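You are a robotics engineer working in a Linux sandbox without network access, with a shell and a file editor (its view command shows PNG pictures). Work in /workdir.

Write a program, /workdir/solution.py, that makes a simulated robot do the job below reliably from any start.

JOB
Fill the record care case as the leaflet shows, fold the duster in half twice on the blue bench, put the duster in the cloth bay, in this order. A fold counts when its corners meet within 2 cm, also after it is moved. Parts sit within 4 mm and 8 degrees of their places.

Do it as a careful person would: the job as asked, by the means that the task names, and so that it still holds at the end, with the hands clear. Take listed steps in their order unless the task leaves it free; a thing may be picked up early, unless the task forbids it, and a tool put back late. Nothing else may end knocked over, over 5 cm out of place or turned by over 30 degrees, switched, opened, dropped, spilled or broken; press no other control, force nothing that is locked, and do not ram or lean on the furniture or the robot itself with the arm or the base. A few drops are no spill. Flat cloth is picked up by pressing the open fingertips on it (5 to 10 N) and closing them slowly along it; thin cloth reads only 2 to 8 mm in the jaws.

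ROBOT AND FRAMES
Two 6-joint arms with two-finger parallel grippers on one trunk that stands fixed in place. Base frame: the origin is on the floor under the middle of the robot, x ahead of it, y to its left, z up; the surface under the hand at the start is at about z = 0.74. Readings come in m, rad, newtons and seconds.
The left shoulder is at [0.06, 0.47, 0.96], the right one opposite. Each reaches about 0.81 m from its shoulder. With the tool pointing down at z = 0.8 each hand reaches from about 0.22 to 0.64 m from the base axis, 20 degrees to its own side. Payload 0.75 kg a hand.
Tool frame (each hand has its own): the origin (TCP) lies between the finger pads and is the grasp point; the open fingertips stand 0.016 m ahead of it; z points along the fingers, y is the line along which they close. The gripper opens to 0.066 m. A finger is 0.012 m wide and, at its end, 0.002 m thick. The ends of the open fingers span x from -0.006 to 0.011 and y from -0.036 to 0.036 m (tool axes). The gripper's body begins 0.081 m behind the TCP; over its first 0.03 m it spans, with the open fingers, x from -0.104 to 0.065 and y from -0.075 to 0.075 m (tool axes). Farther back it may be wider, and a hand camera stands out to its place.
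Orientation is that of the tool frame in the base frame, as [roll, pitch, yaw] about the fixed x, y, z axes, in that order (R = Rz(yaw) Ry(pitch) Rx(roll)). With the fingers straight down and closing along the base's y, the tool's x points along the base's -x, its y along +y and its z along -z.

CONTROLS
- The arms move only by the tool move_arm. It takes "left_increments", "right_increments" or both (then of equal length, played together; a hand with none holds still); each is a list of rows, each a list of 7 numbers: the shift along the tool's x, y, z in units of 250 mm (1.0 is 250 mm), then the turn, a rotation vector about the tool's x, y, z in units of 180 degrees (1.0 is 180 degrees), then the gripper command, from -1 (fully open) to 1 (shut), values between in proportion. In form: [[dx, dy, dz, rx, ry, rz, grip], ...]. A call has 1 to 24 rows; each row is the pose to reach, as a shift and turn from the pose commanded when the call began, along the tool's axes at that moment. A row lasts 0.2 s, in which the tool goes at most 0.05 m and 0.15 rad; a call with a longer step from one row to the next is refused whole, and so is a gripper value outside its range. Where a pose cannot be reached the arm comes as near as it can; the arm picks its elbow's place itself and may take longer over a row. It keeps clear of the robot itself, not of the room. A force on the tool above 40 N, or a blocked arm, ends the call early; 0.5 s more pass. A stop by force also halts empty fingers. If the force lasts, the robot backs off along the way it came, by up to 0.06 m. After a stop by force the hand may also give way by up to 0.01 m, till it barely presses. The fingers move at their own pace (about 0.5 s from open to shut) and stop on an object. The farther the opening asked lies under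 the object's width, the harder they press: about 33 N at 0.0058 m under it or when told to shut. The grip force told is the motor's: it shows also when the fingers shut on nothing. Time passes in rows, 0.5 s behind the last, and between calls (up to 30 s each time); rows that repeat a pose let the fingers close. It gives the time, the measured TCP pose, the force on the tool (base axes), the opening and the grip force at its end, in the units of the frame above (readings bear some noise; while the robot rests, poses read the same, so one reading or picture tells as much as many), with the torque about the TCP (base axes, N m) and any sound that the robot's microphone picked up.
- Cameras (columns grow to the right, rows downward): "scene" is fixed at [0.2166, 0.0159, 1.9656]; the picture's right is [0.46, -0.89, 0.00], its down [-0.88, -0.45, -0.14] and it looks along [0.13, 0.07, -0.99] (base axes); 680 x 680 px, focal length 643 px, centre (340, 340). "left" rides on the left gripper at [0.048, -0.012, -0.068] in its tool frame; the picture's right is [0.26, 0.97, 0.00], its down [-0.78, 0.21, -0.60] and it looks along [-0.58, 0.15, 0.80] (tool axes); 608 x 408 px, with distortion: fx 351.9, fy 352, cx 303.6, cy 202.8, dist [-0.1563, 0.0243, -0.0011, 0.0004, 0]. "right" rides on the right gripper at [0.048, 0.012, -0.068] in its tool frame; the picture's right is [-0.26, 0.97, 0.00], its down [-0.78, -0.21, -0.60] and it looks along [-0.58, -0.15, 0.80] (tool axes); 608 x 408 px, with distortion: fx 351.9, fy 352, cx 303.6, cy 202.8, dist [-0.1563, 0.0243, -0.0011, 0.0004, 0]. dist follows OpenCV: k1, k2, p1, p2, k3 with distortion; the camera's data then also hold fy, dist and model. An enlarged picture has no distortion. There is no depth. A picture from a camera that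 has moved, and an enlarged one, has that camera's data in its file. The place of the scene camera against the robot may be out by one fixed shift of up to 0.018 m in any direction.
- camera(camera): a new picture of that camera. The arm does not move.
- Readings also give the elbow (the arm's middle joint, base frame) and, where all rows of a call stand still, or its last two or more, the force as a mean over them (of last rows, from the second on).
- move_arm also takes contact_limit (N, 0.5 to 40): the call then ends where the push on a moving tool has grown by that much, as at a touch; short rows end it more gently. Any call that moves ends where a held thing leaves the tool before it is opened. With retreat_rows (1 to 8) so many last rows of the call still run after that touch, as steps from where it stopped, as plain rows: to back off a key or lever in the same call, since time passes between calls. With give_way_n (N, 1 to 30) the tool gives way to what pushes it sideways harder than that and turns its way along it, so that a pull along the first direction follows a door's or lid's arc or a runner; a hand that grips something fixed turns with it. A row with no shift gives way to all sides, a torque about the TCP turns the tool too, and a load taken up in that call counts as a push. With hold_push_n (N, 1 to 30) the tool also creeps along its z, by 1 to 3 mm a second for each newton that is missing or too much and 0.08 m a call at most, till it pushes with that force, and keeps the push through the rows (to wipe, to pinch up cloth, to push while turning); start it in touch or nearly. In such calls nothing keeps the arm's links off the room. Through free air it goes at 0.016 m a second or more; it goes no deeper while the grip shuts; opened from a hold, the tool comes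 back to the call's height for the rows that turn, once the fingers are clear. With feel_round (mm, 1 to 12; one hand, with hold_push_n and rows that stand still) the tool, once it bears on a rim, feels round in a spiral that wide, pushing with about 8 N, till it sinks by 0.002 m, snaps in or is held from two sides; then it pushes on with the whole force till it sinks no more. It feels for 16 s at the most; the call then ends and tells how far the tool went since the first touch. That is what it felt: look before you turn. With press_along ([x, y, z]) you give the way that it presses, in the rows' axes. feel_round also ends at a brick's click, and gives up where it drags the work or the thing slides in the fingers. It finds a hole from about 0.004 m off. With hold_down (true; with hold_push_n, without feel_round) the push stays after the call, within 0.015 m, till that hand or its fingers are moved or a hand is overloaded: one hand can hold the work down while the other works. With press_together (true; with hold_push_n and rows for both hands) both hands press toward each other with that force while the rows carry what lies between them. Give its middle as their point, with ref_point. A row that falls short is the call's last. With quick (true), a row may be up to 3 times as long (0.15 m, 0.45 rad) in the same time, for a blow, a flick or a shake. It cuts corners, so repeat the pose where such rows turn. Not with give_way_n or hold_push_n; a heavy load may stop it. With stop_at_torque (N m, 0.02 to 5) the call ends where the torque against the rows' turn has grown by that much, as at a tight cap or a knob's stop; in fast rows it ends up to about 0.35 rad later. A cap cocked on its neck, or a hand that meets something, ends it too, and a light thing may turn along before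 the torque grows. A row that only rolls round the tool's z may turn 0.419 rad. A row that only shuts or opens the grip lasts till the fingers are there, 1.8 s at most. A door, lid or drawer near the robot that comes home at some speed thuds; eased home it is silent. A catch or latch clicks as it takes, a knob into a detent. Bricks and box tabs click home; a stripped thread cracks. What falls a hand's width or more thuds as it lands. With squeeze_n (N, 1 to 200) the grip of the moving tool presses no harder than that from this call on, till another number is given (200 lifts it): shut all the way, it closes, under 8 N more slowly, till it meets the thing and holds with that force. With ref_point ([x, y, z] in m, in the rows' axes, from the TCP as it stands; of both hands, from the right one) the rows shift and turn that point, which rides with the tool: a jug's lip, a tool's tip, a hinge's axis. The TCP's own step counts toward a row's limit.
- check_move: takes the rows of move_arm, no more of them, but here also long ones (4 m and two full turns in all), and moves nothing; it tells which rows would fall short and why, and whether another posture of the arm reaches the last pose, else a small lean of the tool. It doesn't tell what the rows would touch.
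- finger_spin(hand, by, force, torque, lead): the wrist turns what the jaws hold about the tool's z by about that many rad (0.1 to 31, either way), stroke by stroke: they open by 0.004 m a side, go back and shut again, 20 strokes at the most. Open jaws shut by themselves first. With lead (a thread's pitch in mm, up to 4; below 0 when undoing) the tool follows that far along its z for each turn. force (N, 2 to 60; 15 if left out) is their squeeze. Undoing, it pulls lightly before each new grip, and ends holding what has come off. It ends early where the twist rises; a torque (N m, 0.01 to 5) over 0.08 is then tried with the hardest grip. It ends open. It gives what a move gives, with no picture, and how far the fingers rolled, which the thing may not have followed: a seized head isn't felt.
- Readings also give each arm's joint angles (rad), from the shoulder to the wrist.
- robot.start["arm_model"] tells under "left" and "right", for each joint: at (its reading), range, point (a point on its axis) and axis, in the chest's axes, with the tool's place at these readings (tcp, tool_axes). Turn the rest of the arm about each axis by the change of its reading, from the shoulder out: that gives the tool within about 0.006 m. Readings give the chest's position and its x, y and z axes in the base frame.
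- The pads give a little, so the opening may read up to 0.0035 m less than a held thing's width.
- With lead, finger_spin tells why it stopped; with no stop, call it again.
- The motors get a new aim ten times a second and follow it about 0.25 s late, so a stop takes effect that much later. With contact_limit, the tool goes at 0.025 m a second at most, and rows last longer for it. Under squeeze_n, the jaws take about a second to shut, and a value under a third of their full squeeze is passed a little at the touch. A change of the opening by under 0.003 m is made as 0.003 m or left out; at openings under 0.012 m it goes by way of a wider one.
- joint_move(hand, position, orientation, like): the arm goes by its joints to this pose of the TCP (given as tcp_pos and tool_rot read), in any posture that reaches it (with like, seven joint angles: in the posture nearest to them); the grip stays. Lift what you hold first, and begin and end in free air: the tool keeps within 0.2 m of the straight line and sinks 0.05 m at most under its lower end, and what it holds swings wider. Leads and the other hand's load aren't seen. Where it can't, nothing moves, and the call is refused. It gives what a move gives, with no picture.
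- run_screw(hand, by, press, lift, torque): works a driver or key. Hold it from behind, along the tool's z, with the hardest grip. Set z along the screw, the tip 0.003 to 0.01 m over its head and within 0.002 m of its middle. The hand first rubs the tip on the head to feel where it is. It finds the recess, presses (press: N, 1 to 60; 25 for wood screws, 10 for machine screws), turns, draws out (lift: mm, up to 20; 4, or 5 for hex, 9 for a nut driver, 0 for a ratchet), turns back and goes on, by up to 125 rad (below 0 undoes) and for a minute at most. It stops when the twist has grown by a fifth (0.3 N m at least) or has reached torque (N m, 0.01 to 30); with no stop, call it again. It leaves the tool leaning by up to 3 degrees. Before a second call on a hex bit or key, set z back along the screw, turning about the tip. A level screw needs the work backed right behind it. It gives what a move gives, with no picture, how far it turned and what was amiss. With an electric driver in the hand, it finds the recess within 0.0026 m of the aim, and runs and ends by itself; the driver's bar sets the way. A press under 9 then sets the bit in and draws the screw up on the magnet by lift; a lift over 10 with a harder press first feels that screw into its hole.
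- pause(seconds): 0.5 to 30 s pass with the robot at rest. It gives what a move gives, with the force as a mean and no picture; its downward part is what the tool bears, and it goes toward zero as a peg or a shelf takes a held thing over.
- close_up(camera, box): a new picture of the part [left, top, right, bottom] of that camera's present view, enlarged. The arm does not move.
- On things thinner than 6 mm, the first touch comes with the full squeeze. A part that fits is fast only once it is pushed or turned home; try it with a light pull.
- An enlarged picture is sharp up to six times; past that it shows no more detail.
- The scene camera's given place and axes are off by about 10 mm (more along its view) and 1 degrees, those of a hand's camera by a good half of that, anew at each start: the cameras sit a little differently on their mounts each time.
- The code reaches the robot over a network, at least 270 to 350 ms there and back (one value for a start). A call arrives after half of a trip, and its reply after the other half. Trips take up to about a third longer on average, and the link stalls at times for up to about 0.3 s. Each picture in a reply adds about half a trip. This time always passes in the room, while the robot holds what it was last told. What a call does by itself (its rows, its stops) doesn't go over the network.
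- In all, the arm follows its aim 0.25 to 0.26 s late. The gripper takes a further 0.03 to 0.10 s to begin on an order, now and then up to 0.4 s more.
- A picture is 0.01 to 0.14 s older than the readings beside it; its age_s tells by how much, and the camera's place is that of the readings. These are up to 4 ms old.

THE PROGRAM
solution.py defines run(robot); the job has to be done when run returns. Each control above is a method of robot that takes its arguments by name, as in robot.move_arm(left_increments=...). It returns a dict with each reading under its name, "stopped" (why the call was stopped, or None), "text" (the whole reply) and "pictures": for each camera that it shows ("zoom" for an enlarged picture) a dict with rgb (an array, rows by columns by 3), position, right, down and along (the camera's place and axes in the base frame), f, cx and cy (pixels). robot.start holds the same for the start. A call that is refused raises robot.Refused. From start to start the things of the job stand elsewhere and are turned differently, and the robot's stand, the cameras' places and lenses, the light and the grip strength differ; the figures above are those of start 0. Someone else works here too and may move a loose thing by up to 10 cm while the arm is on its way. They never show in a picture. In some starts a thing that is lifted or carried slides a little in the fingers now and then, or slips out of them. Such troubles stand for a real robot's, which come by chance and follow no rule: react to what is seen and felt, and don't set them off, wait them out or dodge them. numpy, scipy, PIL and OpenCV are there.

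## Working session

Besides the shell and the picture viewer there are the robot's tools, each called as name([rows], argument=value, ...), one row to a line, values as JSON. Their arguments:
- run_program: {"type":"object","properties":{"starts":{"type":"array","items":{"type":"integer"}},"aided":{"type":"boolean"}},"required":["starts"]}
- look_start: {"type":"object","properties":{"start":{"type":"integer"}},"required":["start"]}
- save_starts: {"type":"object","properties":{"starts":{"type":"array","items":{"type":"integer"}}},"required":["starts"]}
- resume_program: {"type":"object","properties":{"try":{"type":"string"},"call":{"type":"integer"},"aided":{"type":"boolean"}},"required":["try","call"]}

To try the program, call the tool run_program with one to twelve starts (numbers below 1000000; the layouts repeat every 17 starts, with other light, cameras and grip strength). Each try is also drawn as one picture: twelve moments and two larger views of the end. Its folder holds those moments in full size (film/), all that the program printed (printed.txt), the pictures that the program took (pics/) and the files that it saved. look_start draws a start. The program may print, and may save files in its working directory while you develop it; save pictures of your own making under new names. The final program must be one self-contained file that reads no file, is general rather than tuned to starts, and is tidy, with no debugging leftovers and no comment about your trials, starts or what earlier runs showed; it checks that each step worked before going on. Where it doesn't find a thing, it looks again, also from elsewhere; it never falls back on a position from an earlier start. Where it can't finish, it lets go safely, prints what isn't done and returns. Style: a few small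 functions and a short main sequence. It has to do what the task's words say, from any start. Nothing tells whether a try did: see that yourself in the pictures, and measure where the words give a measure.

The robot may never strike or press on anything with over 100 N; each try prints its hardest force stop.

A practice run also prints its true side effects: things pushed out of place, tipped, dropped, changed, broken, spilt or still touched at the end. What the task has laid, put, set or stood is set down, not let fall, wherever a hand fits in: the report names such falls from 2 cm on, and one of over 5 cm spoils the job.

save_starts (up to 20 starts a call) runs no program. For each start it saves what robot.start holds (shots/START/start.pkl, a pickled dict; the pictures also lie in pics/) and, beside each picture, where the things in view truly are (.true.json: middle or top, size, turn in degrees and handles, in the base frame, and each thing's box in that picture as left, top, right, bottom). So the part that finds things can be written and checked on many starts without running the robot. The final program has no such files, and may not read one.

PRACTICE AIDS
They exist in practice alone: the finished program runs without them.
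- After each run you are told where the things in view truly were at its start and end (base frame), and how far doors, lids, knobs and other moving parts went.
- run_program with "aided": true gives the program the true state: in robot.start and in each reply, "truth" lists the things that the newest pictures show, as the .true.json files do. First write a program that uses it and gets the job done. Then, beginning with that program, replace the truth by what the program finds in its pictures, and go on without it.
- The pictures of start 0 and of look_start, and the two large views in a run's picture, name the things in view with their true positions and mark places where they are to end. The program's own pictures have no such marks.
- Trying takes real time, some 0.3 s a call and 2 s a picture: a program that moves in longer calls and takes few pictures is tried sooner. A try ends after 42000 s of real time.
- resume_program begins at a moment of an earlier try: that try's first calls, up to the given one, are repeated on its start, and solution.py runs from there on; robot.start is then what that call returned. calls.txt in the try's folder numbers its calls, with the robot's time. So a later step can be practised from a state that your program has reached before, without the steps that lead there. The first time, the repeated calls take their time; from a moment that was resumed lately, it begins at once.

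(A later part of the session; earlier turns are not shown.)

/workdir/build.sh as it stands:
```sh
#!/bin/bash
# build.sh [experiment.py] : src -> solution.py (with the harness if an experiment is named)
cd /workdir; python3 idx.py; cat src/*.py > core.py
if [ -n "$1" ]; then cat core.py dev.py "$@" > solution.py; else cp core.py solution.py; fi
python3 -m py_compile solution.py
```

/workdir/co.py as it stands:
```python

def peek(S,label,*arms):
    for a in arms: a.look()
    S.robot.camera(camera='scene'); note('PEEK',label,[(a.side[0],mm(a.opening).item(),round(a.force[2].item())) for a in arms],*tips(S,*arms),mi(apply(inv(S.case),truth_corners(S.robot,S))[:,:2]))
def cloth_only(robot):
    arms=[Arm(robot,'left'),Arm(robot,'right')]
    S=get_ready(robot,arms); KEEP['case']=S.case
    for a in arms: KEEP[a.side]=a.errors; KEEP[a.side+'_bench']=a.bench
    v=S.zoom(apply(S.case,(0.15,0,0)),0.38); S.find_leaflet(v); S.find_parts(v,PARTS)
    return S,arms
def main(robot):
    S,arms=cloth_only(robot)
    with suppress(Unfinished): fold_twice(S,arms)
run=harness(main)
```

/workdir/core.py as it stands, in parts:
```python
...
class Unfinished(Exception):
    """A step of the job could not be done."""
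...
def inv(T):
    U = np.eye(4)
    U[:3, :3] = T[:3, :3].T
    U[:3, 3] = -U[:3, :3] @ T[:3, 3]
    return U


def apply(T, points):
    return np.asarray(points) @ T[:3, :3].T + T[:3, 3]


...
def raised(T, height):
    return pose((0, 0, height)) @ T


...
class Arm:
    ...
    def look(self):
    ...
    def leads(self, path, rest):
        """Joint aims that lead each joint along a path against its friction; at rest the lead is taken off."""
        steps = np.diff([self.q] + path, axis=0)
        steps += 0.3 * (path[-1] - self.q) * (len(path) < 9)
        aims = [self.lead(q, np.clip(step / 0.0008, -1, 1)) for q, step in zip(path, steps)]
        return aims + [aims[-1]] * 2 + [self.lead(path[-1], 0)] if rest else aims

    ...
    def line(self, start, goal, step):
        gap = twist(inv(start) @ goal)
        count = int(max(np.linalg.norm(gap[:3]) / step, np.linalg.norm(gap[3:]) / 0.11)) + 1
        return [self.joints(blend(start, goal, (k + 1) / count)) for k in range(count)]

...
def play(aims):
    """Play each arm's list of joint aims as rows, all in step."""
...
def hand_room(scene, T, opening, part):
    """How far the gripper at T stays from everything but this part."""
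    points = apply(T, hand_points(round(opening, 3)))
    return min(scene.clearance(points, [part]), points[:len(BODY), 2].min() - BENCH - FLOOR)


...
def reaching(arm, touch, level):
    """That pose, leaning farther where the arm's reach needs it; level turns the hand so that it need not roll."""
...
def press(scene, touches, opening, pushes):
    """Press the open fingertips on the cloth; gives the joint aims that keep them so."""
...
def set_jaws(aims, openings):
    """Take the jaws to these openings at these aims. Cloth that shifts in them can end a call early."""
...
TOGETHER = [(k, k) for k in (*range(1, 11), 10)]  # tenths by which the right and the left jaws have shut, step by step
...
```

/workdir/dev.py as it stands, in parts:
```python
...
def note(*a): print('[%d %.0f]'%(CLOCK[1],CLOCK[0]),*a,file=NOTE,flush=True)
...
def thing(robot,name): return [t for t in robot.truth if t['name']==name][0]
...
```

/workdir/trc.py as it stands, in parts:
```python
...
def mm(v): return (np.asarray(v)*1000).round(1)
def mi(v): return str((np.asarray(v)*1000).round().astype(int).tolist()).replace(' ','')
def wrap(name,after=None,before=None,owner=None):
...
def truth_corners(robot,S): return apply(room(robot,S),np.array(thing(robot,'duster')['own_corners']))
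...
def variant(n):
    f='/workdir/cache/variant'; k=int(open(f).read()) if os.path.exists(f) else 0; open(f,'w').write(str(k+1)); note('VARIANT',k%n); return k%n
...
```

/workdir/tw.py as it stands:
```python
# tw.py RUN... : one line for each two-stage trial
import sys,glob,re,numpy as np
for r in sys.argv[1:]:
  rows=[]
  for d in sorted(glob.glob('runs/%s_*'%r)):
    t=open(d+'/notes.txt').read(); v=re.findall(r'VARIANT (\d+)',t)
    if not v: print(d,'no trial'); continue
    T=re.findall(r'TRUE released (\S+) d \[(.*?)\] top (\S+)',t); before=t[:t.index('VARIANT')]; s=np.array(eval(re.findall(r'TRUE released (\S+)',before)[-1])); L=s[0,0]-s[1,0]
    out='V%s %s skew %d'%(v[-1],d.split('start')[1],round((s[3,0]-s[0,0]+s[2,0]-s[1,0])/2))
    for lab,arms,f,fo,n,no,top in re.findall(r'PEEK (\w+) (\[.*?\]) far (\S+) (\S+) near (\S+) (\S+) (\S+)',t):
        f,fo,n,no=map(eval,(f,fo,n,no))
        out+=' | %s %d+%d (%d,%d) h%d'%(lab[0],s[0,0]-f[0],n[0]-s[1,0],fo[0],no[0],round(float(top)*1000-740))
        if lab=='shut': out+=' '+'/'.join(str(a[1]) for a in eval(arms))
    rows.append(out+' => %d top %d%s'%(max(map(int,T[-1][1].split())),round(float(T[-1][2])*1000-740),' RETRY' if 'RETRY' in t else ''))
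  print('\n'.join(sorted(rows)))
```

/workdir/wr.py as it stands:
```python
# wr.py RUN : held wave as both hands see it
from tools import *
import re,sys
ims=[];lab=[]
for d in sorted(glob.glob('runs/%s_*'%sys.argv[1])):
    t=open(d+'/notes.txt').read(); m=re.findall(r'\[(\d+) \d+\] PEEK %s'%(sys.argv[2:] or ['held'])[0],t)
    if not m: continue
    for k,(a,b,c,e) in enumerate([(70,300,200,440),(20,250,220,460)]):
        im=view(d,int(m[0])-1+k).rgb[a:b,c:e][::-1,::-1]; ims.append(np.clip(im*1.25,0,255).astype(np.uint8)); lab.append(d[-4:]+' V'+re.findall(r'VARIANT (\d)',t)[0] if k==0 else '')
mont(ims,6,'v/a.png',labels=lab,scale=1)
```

run_program(starts=[1758,1704,1753,1786,1787,1789,1791,1792,1793,1803,1804,172], aided=true)

```text
start 1758: the program ran to its end; ended at 397 s after 172 calls; force stops 0; side effects: none; picture: runs/161_start1758/film.png
truly, at the start (base frame, m): wash bottle middle [0.683, -0.301, 0.788], turned -70.0 degrees; stylus fluid bottle middle [0.623, -0.301, 0.771], turned -59.0 degrees; stylus brush middle [0.65, -0.492, 0.761], turned -99.0 degrees; record weight middle [0.635, -0.212, 0.762], turned -78.0 degrees; single adapter middle [0.541, -0.311, 0.754], turned -95.0 degrees; bubble level middle [0.613, -0.451, 0.753], turned -89.0 degrees; record brush middle [0.543, -0.22, 0.755], turned -88.0 degrees; spare stylus pod middle [0.684, -0.413, 0.756], turned -61.0 degrees; duster middle [0.47, 0.071, 0.742], its own corners [[0.301, 0.19, 0.741], [0.341, -0.085, 0.741], [0.637, -0.054, 0.741], [0.594, 0.238, 0.741]], 98% lying open; blue bench top [0.625, -0.1, 0.74], turned -90.0 degrees; cloth bay top [0.4, -0.271, 0.746], turned -90.0 degrees; record care case middle [0.4, -0.355, 0.755], turned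 -90.0 degrees
truly, at the end (base frame, m): wash bottle middle [0.683, -0.301, 0.788], turned -70.0 degrees; stylus fluid bottle middle [0.623, -0.301, 0.771], turned -59.0 degrees; stylus brush middle [0.65, -0.492, 0.761], turned -99.0 degrees; record weight middle [0.635, -0.212, 0.762], turned -78.0 degrees; single adapter middle [0.541, -0.311, 0.754], turned -95.0 degrees; bubble level middle [0.613, -0.451, 0.753], turned -89.0 degrees; record brush middle [0.543, -0.22, 0.755], turned -88.0 degrees; spare stylus pod middle [0.684, -0.413, 0.756], turned -61.0 degrees; duster middle [0.347, 0.144, 0.744], its own corners [[0.283, 0.209, 0.741], [0.282, 0.226, 0.742], [0.282, 0.228, 0.741], [0.279, 0.207, 0.741]], 26% lying open; blue bench top [0.625, -0.1, 0.74], turned -90.0 degrees; cloth bay top [0.4, -0.271, 0.746], turned -90.0 degrees; record care case middle [0.4, -0.355, 0.755], turned -90.0 degrees

start 1704: the program ran to its end; ended at 418 s after 177 calls; force stops 0; side effects: none; picture: runs/161_start1704/film.png
truly, at the start (base frame, m): wash bottle middle [0.652, -0.155, 0.788], turned -71.0 degrees; stylus fluid bottle middle [0.706, -0.163, 0.771], turned -68.0 degrees; stylus brush middle [0.587, -0.321, 0.761], turned -76.0 degrees; record weight middle [0.635, -0.062, 0.762], turned -55.0 degrees; single adapter middle [0.554, -0.172, 0.754], turned -95.0 degrees; record brush middle [0.542, -0.004, 0.755], turned -98.0 degrees; spare stylus pod middle [0.63, -0.255, 0.756], turned -56.0 degrees; duster middle [0.47, 0.271, 0.742], its own corners [[0.301, 0.39, 0.741], [0.341, 0.115, 0.741], [0.637, 0.146, 0.741], [0.594, 0.438, 0.741]], 98% lying open; blue bench top [0.625, 0.1, 0.74], turned -90.0 degrees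; cloth bay top [0.4, -0.071, 0.746], turned -90.0 degrees; record care case middle [0.4, -0.155, 0.755], turned -90.0 degrees
truly, at the end (base frame, m): wash bottle middle [0.652, -0.155, 0.788], turned -71.0 degrees; stylus fluid bottle middle [0.706, -0.163, 0.771], turned -68.0 degrees; stylus brush middle [0.587, -0.321, 0.761], turned -76.0 degrees; record weight middle [0.635, -0.062, 0.762], turned -55.0 degrees; single adapter middle [0.554, -0.172, 0.754], turned -95.0 degrees; bubble level middle [0.549, -0.273, 0.753], turned -105.0 degrees; record brush middle [0.542, -0.004, 0.755], turned -98.0 degrees; spare stylus pod middle [0.63, -0.255, 0.756], turned -56.0 degrees; duster middle [0.339, 0.155, 0.742], its own corners [[0.276, 0.23, 0.741], [0.269, 0.225, 0.743], [0.268, 0.227, 0.742], [0.269, 0.227, 0.741]], 26% lying open; blue bench top [0.625, 0.1, 0.74], turned -90.0 degrees; cloth bay top [0.4, -0.071, 0.746], turned -90.0 degrees

start 1753: the program ran to its end; ended at 394 s after 178 calls; force stops 0; side effects: none; picture: runs/161_start1753/film.png
truly, at the start (base frame, m): wash bottle middle [0.595, -0.103, 0.788], turned -98.0 degrees; stylus fluid bottle middle [0.651, -0.127, 0.771], turned -69.0 degrees; stylus brush middle [0.581, -0.349, 0.761], turned -61.0 degrees; record weight middle [0.64, -0.028, 0.762], turned -97.0 degrees; single adapter middle [0.561, -0.18, 0.754], turned -74.0 degrees; bubble level middle [0.638, -0.187, 0.753], turned -108.0 degrees; record brush middle [0.568, 0.007, 0.755], turned -88.0 degrees; spare stylus pod middle [0.586, -0.261, 0.756], turned -70.0 degrees; duster middle [0.47, 0.271, 0.742], its own corners [[0.301, 0.39, 0.741], [0.341, 0.115, 0.741], [0.637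, 0.146, 0.741], [0.594, 0.439, 0.741]], 98% lying open; blue bench top [0.625, 0.1, 0.74], turned -90.0 degrees; cloth bay top [0.4, -0.071, 0.746], turned -90.0 degrees; record care case middle [0.4, -0.155, 0.755], turned -90.0 degrees
truly, at the end (base frame, m): wash bottle middle [0.595, -0.103, 0.788], turned -98.0 degrees; stylus fluid bottle middle [0.651, -0.127, 0.771], turned -69.0 degrees; stylus brush middle [0.581, -0.349, 0.761], turned -61.0 degrees; record weight middle [0.64, -0.028, 0.762], turned -97.0 degrees; single adapter middle [0.561, -0.18, 0.754], turned -74.0 degrees; bubble level middle [0.638, -0.187, 0.753], turned -108.0 degrees; record brush middle [0.568, 0.007, 0.755], turned -88.0 degrees; spare stylus pod middle [0.586, -0.261, 0.756], turned -70.0 degrees; duster middle [0.341, 0.148, 0.743], its own corners [[0.274, 0.221, 0.741], [0.274, 0.22, 0.743], [0.272, 0.222, 0.742], [0.272, 0.219, 0.741]], 26% lying open; blue bench top [0.625, 0.1, 0.74], turned -90.0 degrees; cloth bay top [0.4, -0.071, 0.746], turned -90.0 degrees

start 1786: the program ran to its end; ended at 405 s after 176 calls; force stops 0; side effects: none; picture: runs/161_start1786/film.png
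truly, at the start (base frame, m): wash bottle middle [0.651, -0.145, 0.788], turned -109.0 degrees; stylus fluid bottle middle [0.596, -0.24, 0.771], turned -86.0 degrees; stylus brush middle [0.539, -0.373, 0.761], turned -102.0 degrees; record weight middle [0.619, -0.073, 0.762], turned -94.0 degrees; single adapter middle [0.542, -0.129, 0.754], turned -108.0 degrees; bubble level middle [0.643, -0.209, 0.753], turned -93.0 degrees; record brush middle [0.581, 0.018, 0.755], turned -45.0 degrees; spare stylus pod middle [0.547, -0.258, 0.756], turned -78.0 degrees; duster middle [0.47, 0.271, 0.742], its own corners [[0.301, 0.39, 0.741], [0.341, 0.115, 0.741], [0.637, 0.146, 0.741], [0.594, 0.438, 0.741]], 98% lying open; blue bench top [0.625, 0.1, 0.74], turned -90.0 degrees; cloth bay top [0.4, -0.071, 0.746], turned -90.0 degrees
truly, at the end (base frame, m): wash bottle middle [0.651, -0.145, 0.788], turned -109.0 degrees; stylus fluid bottle middle [0.596, -0.24, 0.771], turned -86.0 degrees; stylus brush middle [0.539, -0.373, 0.761], turned -102.0 degrees; record weight middle [0.619, -0.073, 0.762], turned -94.0 degrees; single adapter middle [0.542, -0.129, 0.754], turned -108.0 degrees; bubble level middle [0.643, -0.209, 0.753], turned -93.0 degrees; record brush middle [0.581, 0.018, 0.755], turned -45.0 degrees; spare stylus pod middle [0.547, -0.258, 0.756], turned -78.0 degrees; duster middle [0.34, 0.149, 0.743], its own corners [[0.269, 0.213, 0.741], [0.269, 0.222, 0.743], [0.268, 0.224, 0.742], [0.268, 0.215, 0.742]], 26% lying open; blue bench top [0.625, 0.1, 0.74], turned -90.0 degrees; cloth bay top [0.4, -0.071, 0.746], turned -90.0 degrees

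start 1787: the program ran to its end; ended at 400 s after 175 calls; force stops 0; side effects: none; picture: runs/161_start1787/film.png
truly, at the start (base frame, m): wash bottle middle [0.595, -0.103, 0.788], turned -98.0 degrees; stylus fluid bottle middle [0.651, -0.127, 0.771], turned -69.0 degrees; stylus brush middle [0.581, -0.349, 0.761], turned -61.0 degrees; record weight middle [0.64, -0.028, 0.762], turned -97.0 degrees; single adapter middle [0.561, -0.18, 0.754], turned -74.0 degrees; bubble level middle [0.638, -0.187, 0.753], turned -108.0 degrees; record brush middle [0.568, 0.007, 0.755], turned -88.0 degrees; spare stylus pod middle [0.586, -0.261, 0.756], turned -70.0 degrees; duster middle [0.47, 0.271, 0.742], its own corners [[0.301, 0.39, 0.741], [0.341, 0.115, 0.741], [0.637, 0.146, 0.741], [0.594, 0.439, 0.741]], 98% lying open; blue bench top [0.625, 0.1, 0.74], turned -90.0 degrees; cloth bay top [0.4, -0.071, 0.746], turned -90.0 degrees; record care case middle [0.4, -0.155, 0.755], turned -90.0 degrees
truly, at the end (base frame, m): wash bottle middle [0.595, -0.103, 0.788], turned -98.0 degrees; stylus fluid bottle middle [0.651, -0.127, 0.771], turned -69.0 degrees; stylus brush middle [0.581, -0.349, 0.761], turned -61.0 degrees; record weight middle [0.64, -0.028, 0.762], turned -97.0 degrees; single adapter middle [0.561, -0.18, 0.754], turned -74.0 degrees; bubble level middle [0.638, -0.187, 0.753], turned -108.0 degrees; record brush middle [0.568, 0.007, 0.755], turned -88.0 degrees; spare stylus pod middle [0.586, -0.261, 0.756], turned -70.0 degrees; duster middle [0.339, 0.15, 0.742], its own corners [[0.27, 0.221, 0.741], [0.269, 0.221, 0.743], [0.269, 0.223, 0.742], [0.27, 0.22, 0.741]], 26% lying open; blue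 bench top [0.625, 0.1, 0.74], turned -90.0 degrees; cloth bay top [0.4, -0.071, 0.746], turned -90.0 degrees

start 1789: the program ran to its end; ended at 388 s after 176 calls; force stops 0; side effects: none; picture: runs/161_start1789/film.png
truly, at the start (base frame, m): wash bottle middle [0.652, -0.155, 0.788], turned -71.0 degrees; stylus fluid bottle middle [0.706, -0.163, 0.771], turned -68.0 degrees; stylus brush middle [0.587, -0.321, 0.761], turned -76.0 degrees; record weight middle [0.635, -0.062, 0.762], turned -55.0 degrees; single adapter middle [0.554, -0.172, 0.754], turned -95.0 degrees; bubble level middle [0.549, -0.273, 0.753], turned -105.0 degrees; record brush middle [0.542, -0.004, 0.755], turned -98.0 degrees; spare stylus pod middle [0.63, -0.255, 0.756], turned -56.0 degrees; duster middle [0.47, 0.271, 0.742], its own corners [[0.301, 0.39, 0.741], [0.341, 0.115, 0.741], [0.637, 0.146, 0.741], [0.594, 0.438, 0.741]], 98% lying open; blue bench top [0.625, 0.1, 0.74], turned -90.0 degrees; cloth bay top [0.4, -0.071, 0.746], turned -90.0 degrees; record care case middle [0.4, -0.155, 0.755], turned -90.0 degrees
truly, at the end (base frame, m): wash bottle middle [0.652, -0.155, 0.788], turned -71.0 degrees; stylus fluid bottle middle [0.706, -0.163, 0.771], turned -68.0 degrees; stylus brush middle [0.587, -0.321, 0.761], turned -76.0 degrees; record weight middle [0.635, -0.062, 0.762], turned -55.0 degrees; single adapter middle [0.554, -0.172, 0.754], turned -95.0 degrees; bubble level middle [0.549, -0.273, 0.753], turned -105.0 degrees; record brush middle [0.542, -0.004, 0.755], turned -98.0 degrees; spare stylus pod middle [0.63, -0.255, 0.756], turned -56.0 degrees; duster middle [0.345, 0.153, 0.742], its own corners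 [[0.279, 0.22, 0.741], [0.272, 0.223, 0.743], [0.271, 0.224, 0.741], [0.272, 0.217, 0.741]], 27% lying open; blue bench top [0.625, 0.1, 0.74], turned -90.0 degrees; cloth bay top [0.4, -0.071, 0.746], turned -90.0 degrees

start 1791: the program ran to its end; ended at 413 s after 179 calls; force stops 0; side effects: none; picture: runs/161_start1791/film.png
truly, at the start (base frame, m): wash bottle middle [0.654, -0.119, 0.788], turned -104.0 degrees; stylus fluid bottle middle [0.691, -0.204, 0.771], turned -108.0 degrees; stylus brush middle [0.551, -0.305, 0.761], turned -102.0 degrees; record weight middle [0.633, -0.049, 0.762], turned -87.0 degrees; single adapter middle [0.566, -0.147, 0.754], turned -69.0 degrees; bubble level middle [0.608, -0.239, 0.753], turned -111.0 degrees; record brush middle [0.545, -0.042, 0.755], turned -100.0 degrees; spare stylus pod middle [0.548, -0.225, 0.756], turned -54.0 degrees; duster middle [0.47, 0.271, 0.742], its own corners [[0.301, 0.39, 0.741], [0.341, 0.115, 0.741], [0.637, 0.146, 0.741], [0.594, 0.438, 0.741]], 98% lying open; blue bench top [0.625, 0.1, 0.74], turned -90.0 degrees; cloth bay top [0.4, -0.071, 0.746], turned -90.0 degrees; record care case middle [0.4, -0.155, 0.755], turned -90.0 degrees
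truly, at the end (base frame, m): wash bottle middle [0.654, -0.119, 0.788], turned -104.0 degrees; stylus fluid bottle middle [0.691, -0.204, 0.771], turned -108.0 degrees; stylus brush middle [0.551, -0.305, 0.761], turned -102.0 degrees; record weight middle [0.633, -0.049, 0.762], turned -87.0 degrees; single adapter middle [0.566, -0.147, 0.754], turned -69.0 degrees; bubble level middle [0.608, -0.239, 0.753], turned -111.0 degrees; record brush middle [0.545, -0.042, 0.755], turned -100.0 degrees; spare stylus pod middle [0.548, -0.225, 0.756], turned -54.0 degrees; duster middle [0.338, 0.152, 0.742], its own corners [[0.271, 0.226, 0.741], [0.284, 0.233, 0.743], [0.27, 0.226, 0.742], [0.271, 0.226, 0.741]], 27% lying open; blue bench top [0.625, 0.1, 0.74], turned -90.0 degrees; cloth bay top [0.4, -0.071, 0.746], turned -90.0 degrees

start 1792: the program ran to its end; ended at 393 s after 174 calls; force stops 0; side effects: none; picture: runs/161_start1792/film.png
truly, at the start (base frame, m): wash bottle middle [0.683, -0.301, 0.788], turned -70.0 degrees; stylus fluid bottle middle [0.623, -0.301, 0.771], turned -59.0 degrees; stylus brush middle [0.65, -0.492, 0.761], turned -99.0 degrees; record weight middle [0.635, -0.212, 0.762], turned -78.0 degrees; single adapter middle [0.541, -0.311, 0.754], turned -95.0 degrees; bubble level middle [0.613, -0.451, 0.753], turned -89.0 degrees; record brush middle [0.543, -0.22, 0.755], turned -88.0 degrees; spare stylus pod middle [0.684, -0.413, 0.756], turned -61.0 degrees; duster middle [0.47, 0.071, 0.742], its own corners [[0.301, 0.19, 0.741], [0.341, -0.085, 0.741], [0.637, -0.054, 0.741], [0.594, 0.238, 0.741]], 98% lying open; blue bench top [0.625, -0.1, 0.74], turned -90.0 degrees; cloth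 bay top [0.4, -0.271, 0.746], turned -90.0 degrees; record care case middle [0.4, -0.355, 0.755], turned -90.0 degrees
truly, at the end (base frame, m): wash bottle middle [0.683, -0.301, 0.788], turned -70.0 degrees; stylus fluid bottle middle [0.623, -0.301, 0.771], turned -59.0 degrees; stylus brush middle [0.65, -0.492, 0.761], turned -99.0 degrees; record weight middle [0.635, -0.212, 0.762], turned -78.0 degrees; single adapter middle [0.541, -0.311, 0.754], turned -95.0 degrees; bubble level middle [0.613, -0.451, 0.753], turned -89.0 degrees; record brush middle [0.543, -0.22, 0.755], turned -88.0 degrees; spare stylus pod middle [0.684, -0.413, 0.756], turned -61.0 degrees; duster middle [0.348, 0.142, 0.745], its own corners [[0.279, 0.206, 0.741], [0.284, 0.216, 0.744], [0.279, 0.216, 0.742], [0.278, 0.208, 0.742]], 25% lying open; blue bench top [0.625, -0.1, 0.74], turned -90.0 degrees; cloth bay top [0.4, -0.271, 0.746], turned -90.0 degrees; record care case middle [0.4, -0.355, 0.755], turned -90.0 degrees

start 1793: the program ran to its end; ended at 401 s after 173 calls; force stops 0; side effects: none; picture: runs/161_start1793/film.png
truly, at the start (base frame, m): wash bottle middle [0.616, -0.142, 0.788], turned -70.0 degrees; stylus fluid bottle middle [0.6, -0.244, 0.771], turned -57.0 degrees; stylus brush middle [0.507, -0.371, 0.761], turned -93.0 degrees; record weight middle [0.55, -0.088, 0.762], turned -85.0 degrees; single adapter middle [0.551, -0.167, 0.754], turned -82.0 degrees; bubble level middle [0.548, -0.248, 0.753], turned -85.0 degrees; record brush middle [0.567, 0.009, 0.755], turned -91.0 degrees; spare stylus pod middle [0.62, -0.322, 0.756], turned -108.0 degrees; duster middle [0.47, 0.271, 0.742], its own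 corners [[0.301, 0.39, 0.741], [0.341, 0.115, 0.741], [0.637, 0.146, 0.741], [0.594, 0.438, 0.741]], 98% lying open; blue bench top [0.625, 0.1, 0.74], turned -90.0 degrees; cloth bay top [0.4, -0.071, 0.746], turned -90.0 degrees; record care case middle [0.4, -0.155, 0.755], turned -90.0 degrees; leaflet middle [0.765, -0.087, 0.873], turned -93.0 degrees
truly, at the end (base frame, m): wash bottle middle [0.616, -0.142, 0.788], turned -70.0 degrees; stylus fluid bottle middle [0.6, -0.244, 0.771], turned -57.0 degrees; stylus brush middle [0.507, -0.371, 0.761], turned -93.0 degrees; record weight middle [0.55, -0.088, 0.762], turned -85.0 degrees; single adapter middle [0.551, -0.167, 0.754], turned -82.0 degrees; bubble level middle [0.548, -0.248, 0.753], turned -85.0 degrees; record brush middle [0.567, 0.009, 0.755], turned -91.0 degrees; spare stylus pod middle [0.62, -0.322, 0.756], turned -108.0 degrees; duster middle [0.342, 0.152, 0.742], its own corners [[0.269, 0.215, 0.741], [0.267, 0.22, 0.743], [0.267, 0.222, 0.742], [0.267, 0.215, 0.742]], 26% lying open; blue bench top [0.625, 0.1, 0.74], turned -90.0 degrees; cloth bay top [0.4, -0.071, 0.746], turned -90.0 degrees

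start 1803: the program ran to its end; ended at 396 s after 172 calls; force stops 0; side effects: none; picture: runs/161_start1803/film.png
truly, at the start (base frame, m): wash bottle middle [0.651, -0.145, 0.788], turned -109.0 degrees; stylus fluid bottle middle [0.596, -0.24, 0.771], turned -86.0 degrees; stylus brush middle [0.539, -0.373, 0.761], turned -102.0 degrees; record weight middle [0.619, -0.073, 0.762], turned -94.0 degrees; single adapter middle [0.542, -0.129, 0.754], turned -108.0 degrees; bubble level middle [0.643, -0.209, 0.753], turned -93.0 degrees; record brush middle [0.581, 0.018, 0.755], turned -45.0 degrees; spare stylus pod middle [0.547, -0.258, 0.756], turned -78.0 degrees; duster middle [0.47, 0.271, 0.742], its own corners [[0.301, 0.39, 0.741], [0.341, 0.115, 0.741], [0.637, 0.146, 0.741], [0.594, 0.438, 0.741]], 98% lying open; blue bench top [0.625, 0.1, 0.74], turned -90.0 degrees; cloth bay top [0.4, -0.071, 0.746], turned -90.0 degrees; record care case middle [0.4, -0.155, 0.755], turned -90.0 degrees
truly, at the end (base frame, m): wash bottle middle [0.651, -0.145, 0.788], turned -109.0 degrees; stylus fluid bottle middle [0.596, -0.24, 0.771], turned -86.0 degrees; stylus brush middle [0.539, -0.373, 0.761], turned -102.0 degrees; record weight middle [0.619, -0.073, 0.762], turned -94.0 degrees; single adapter middle [0.542, -0.129, 0.754], turned -108.0 degrees; bubble level middle [0.643, -0.209, 0.753], turned -93.0 degrees; record brush middle [0.581, 0.018, 0.755], turned -45.0 degrees; spare stylus pod middle [0.547, -0.258, 0.756], turned -78.0 degrees; duster middle [0.328, 0.13, 0.746], its own corners [[0.273, 0.226, 0.741], [0.273, 0.218, 0.742], [0.247, 0.191, 0.74], [0.219, 0.083, 0.727]], 35% lying open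; blue bench top [0.625, 0.1, 0.74], turned -90.0 degrees; cloth bay top [0.4, -0.071, 0.746], turned -90.0 degrees

start 1804: the program ran to its end; ended at 406 s after 177 calls; force stops 0; side effects: none; picture: runs/161_start1804/film.png
truly, at the start (base frame, m): wash bottle middle [0.595, -0.103, 0.788], turned -98.0 degrees; stylus fluid bottle middle [0.651, -0.127, 0.771], turned -69.0 degrees; stylus brush middle [0.581, -0.349, 0.761], turned -61.0 degrees; record weight middle [0.64, -0.028, 0.762], turned -97.0 degrees; single adapter middle [0.561, -0.18, 0.754], turned -74.0 degrees; bubble level middle [0.638, -0.187, 0.753], turned -108.0 degrees; record brush middle [0.568, 0.007, 0.755], turned -88.0 degrees; spare stylus pod middle [0.586, -0.261, 0.756], turned -70.0 degrees; duster middle [0.47, 0.271, 0.742], its own corners [[0.301, 0.39, 0.741], [0.341, 0.115, 0.741], [0.637, 0.146, 0.741], [0.594, 0.439, 0.741]], 98% lying open; blue bench top [0.625, 0.1, 0.74], turned -90.0 degrees; cloth bay top [0.4, -0.071, 0.746], turned -90.0 degrees; record care case middle [0.4, -0.155, 0.755], turned -90.0 degrees
truly, at the end (base frame, m): wash bottle middle [0.595, -0.103, 0.788], turned -98.0 degrees; stylus fluid bottle middle [0.651, -0.127, 0.771], turned -69.0 degrees; stylus brush middle [0.581, -0.349, 0.761], turned -61.0 degrees; record weight middle [0.64, -0.028, 0.762], turned -97.0 degrees; single adapter middle [0.561, -0.18, 0.754], turned -74.0 degrees; bubble level middle [0.638, -0.187, 0.753], turned -108.0 degrees; record brush middle [0.568, 0.007, 0.755], turned -88.0 degrees; spare stylus pod middle [0.586, -0.261, 0.756], turned -70.0 degrees; duster middle [0.344, 0.151, 0.744], its own corners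 [[0.275, 0.217, 0.741], [0.27, 0.217, 0.743], [0.27, 0.219, 0.742], [0.27, 0.216, 0.741]], 25% lying open; blue bench top [0.625, 0.1, 0.74], turned -90.0 degrees; cloth bay top [0.4, -0.071, 0.746], turned -90.0 degrees

start 172: the program ran to its end; ended at 405 s after 178 calls; force stops 0; side effects: none; picture: runs/161_start172/film.png
truly, at the start (base frame, m): wash bottle middle [0.595, -0.103, 0.788], turned -98.0 degrees; stylus fluid bottle middle [0.651, -0.128, 0.771], turned -69.0 degrees; stylus brush middle [0.581, -0.349, 0.761], turned -61.0 degrees; record weight middle [0.64, -0.028, 0.762], turned -97.0 degrees; single adapter middle [0.561, -0.18, 0.754], turned -74.0 degrees; bubble level middle [0.638, -0.187, 0.753], turned -108.0 degrees; record brush middle [0.568, 0.007, 0.755], turned -88.0 degrees; spare stylus pod middle [0.586, -0.261, 0.756], turned -70.0 degrees; duster middle [0.47, 0.271, 0.742], its own corners [[0.301, 0.39, 0.741], [0.341, 0.115, 0.741], [0.637, 0.146, 0.741], [0.594, 0.438, 0.741]], 98% lying open; blue bench top [0.625, 0.1, 0.74], turned -90.0 degrees; cloth bay top [0.4, -0.071, 0.746], turned -90.0 degrees; record care case middle [0.4, -0.155, 0.755], turned -90.0 degrees
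truly, at the end (base frame, m): wash bottle middle [0.595, -0.103, 0.788], turned -98.0 degrees; stylus fluid bottle middle [0.651, -0.128, 0.771], turned -69.0 degrees; stylus brush middle [0.581, -0.349, 0.761], turned -61.0 degrees; record weight middle [0.64, -0.028, 0.762], turned -97.0 degrees; single adapter middle [0.561, -0.18, 0.754], turned -74.0 degrees; bubble level middle [0.638, -0.187, 0.753], turned -108.0 degrees; record brush middle [0.568, 0.007, 0.755], turned -88.0 degrees; spare stylus pod middle [0.586, -0.261, 0.756], turned -70.0 degrees; duster middle [0.345, 0.149, 0.744], its own corners [[0.278, 0.203, 0.741], [0.275, 0.233, 0.742], [0.272, 0.234, 0.741], [0.273, 0.201, 0.741]], 28% lying open; blue bench top [0.625, 0.1, 0.74], turned -90.0 degrees; cloth bay top [0.4, -0.071, 0.746], turned -90.0 degrees
```

```bash
cd /workdir; python3 tw.py 161; python3 wr.py 161; grep -h REPLY runs/161_*/notes.txt | cut -c1-120 | head
```

```text
V0 172 skew 1 | h 10+10 (2,0) h17 | w 9+5 (2,0) h15 | s 19+17 (2,-1) h24 1.8/2.1 => 33 top 19
V0 1753 skew 0 | h 8+13 (0,-4) h16 | w 8+12 (0,-4) h19 | s 16+20 (1,-3) h23 1.6/3.2 => 3 top 16
V0 1758 skew -2 | h 8+10 (0,-2) h15 | w 8+6 (0,-2) h15 | s 19+16 (1,-1) h22 1.6/3.5 => 21 top 19
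V0 1793 skew 2 | h 7+12 (2,1) h18 | w 6+11 (2,1) h20 | s 15+23 (2,-1) h24 2.4/3.1 => 7 top 15
V0 1803 skew 0 | h 9+12 (0,-3) h17 | w 8+8 (1,-3) h15 | s 14+22 (4,-3) h27 1.8/1.8 => 153 top 24
V0 1804 skew 0 | h 8+12 (2,-2) h14 | w 9+10 (3,-1) h18 | s 18+18 (3,-3) h24 1.8/4.2 => 5 top 24
V1 1704 skew 0 | h 7+11 (0,-1) h12 | w 7+7 (0,-1) h13 | s 16+19 (0,-2) h28 3.8/2.7 => 9 top 13
V1 1786 skew -1 | h 6+12 (0,-1) h12 | w 6+11 (-1,-2) h16 | s 16+19 (0,-2) h23 1.8/3.2 => 11 top 20
V1 1787 skew -2 | h 9+10 (-2,-2) h14 | w 10+9 (-1,-2) h17 | s 15+22 (0,-3) h23 2.6/3.0 => 3 top 12
V1 1789 skew 0 | h 11+11 (2,-2) h17 | w 11+9 (2,-2) h21 | s 20+26 (4,-5) h25 2.4/3.2 => 9 top 17
V1 1791 skew -4 | h 7+11 (-2,-4) h12 | w 7+10 (-2,-4) h16 | s 19+30 (1,-11) h24 1.6/3.6 => 16 top 15
V1 1792 skew -4 | h 9+9 (-2,-4) h16 | w 9+6 (-2,-4) h18 | s 18+34 (0,-17) h26 1.6/2.8 => 12 top 18
[90 230] REPLY move_arm stopped in row 1 (right hand): the held thing left the tool; the commanded pose is now the measu
[127 326] REPLY move_arm stopped in row 1 (left hand): the held thing left the tool; the commanded pose is now the measu
[130 330] REPLY move_arm stopped in row 1 (right hand): the held thing left the tool; the commanded pose is now the meas
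[143 349] REPLY move_arm stopped in row 1 (left hand): the held thing left the tool; the commanded pose is now the measu
[146 354] REPLY move_arm stopped in row 1 (left hand): the held thing left the tool; the commanded pose is now the measu
[149 358] REPLY move_arm stopped in row 1 (left hand): the held thing left the tool; the commanded pose is now the measu
[83 206] REPLY move_arm stopped in row 1 (left hand): the held thing left the tool; the commanded pose is now the measur
[87 212] REPLY move_arm stopped in row 1 (left hand): the held thing left the tool; the commanded pose is now the measur
[90 216] REPLY move_arm stopped in row 1 (right hand): the held thing left the tool; the commanded pose is now the measu
[91 218] REPLY move_arm stopped in row 2 (left hand): the held thing left the tool; the commanded pose is now the measur
```

View /workdir/v/a.png

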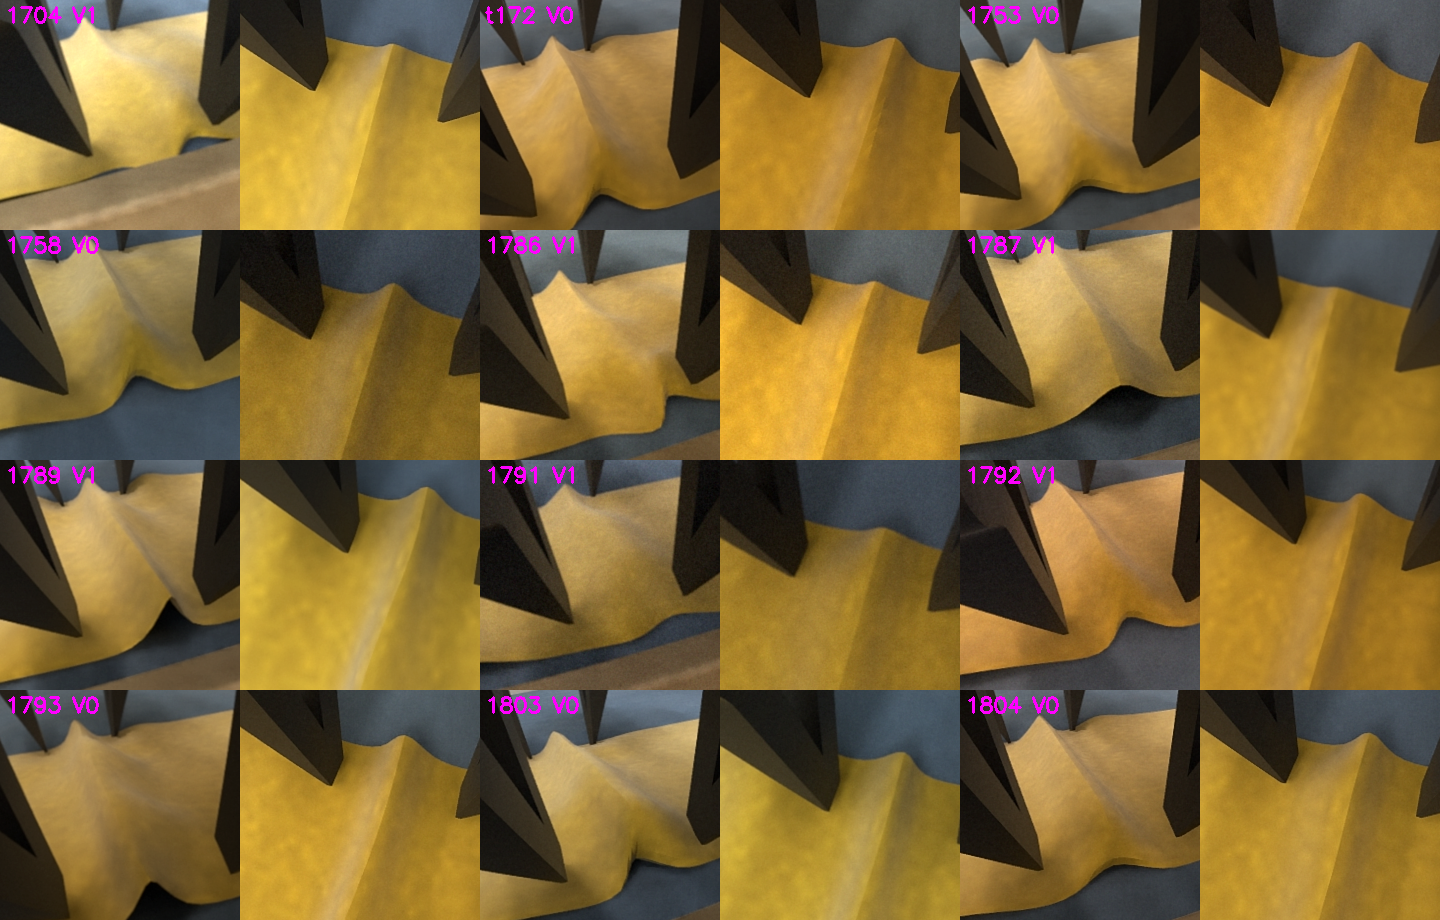

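```bash
cd /workdir; cat > e74.py <<'EOF'

SECOND_FOLD=SECOND_FOLD._replace(pushes=(25,27),closing=TOGETHER,nearer=(0.002,0.0005))
def brief(S,label,*arms):
    S.robot.camera(camera='scene'); c=apply(inv(S.case),truth_corners(S.robot,S))[:,:2]
    for a in arms: a.look()
    note('PEEK',label,[(a.side[0],mm(a.opening).item(),round(a.force[2].item())) for a in arms],'far',mi(c[0]),mi(c[3]-c[0]),'near',mi(c[1]),mi(c[2]-c[1]),thing(S.robot,'duster')['top_z'])
_pinch=pinch; N=[0]
VARIANTS=[((0.063,0.054),(0.045,0.038),0.032,(22,20),0),((0.06,0.054),(0.042,0.038),0.032,(22,20),0.005)]
def pinch(scene,touches,opening,pushes,closing,creep=0):
    if opening<0.042: return _pinch(scene,touches,opening,pushes,closing,creep)
    right,left=touches; wide,to,again,second,outer=VARIANTS[variant(len(VARIANTS))]; N[0]+=1
    first=dict(touches)
    for d in np.linspace(outer,0,6):
        first[right]=touches[right]-(0,d,0,0,0,0)
        if hand_room(scene,reaching(right,first[right],True),wide[0],None)>0.001: break
    note('outer',d)
    global travel; _travel=travel
    def travel(S,arm,T,*a):
        arm.grip=wide[arm is left]; return _travel(S,arm,T,*a)
    try: aims=press(scene,first,wide[0],pushes)
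    finally: travel=_travel
    for o in np.linspace(wide,to,5)[1:]: set_jaws(aims,o)
    brief(scene,'held',right,left)
    with suppress(Retry): play({arm:arm.leads(arm.line(arm.T,raised(arm.T,0.03),0.005),True) for arm in touches})
    brief(scene,'wave',right,left); global duster_moved; duster_moved=lambda S:False
    _pinch(scene,touches,again,second,closing)
    brief(scene,'shut',right,left)
def _f(r,*a):
    if N[0]: raise Unfinished('enough')
wrap('fold',_f)
EOF
echo 0 > cache/variant && ./build.sh tr.py trc.py e74.py co.py
```

```text
(no output)
```

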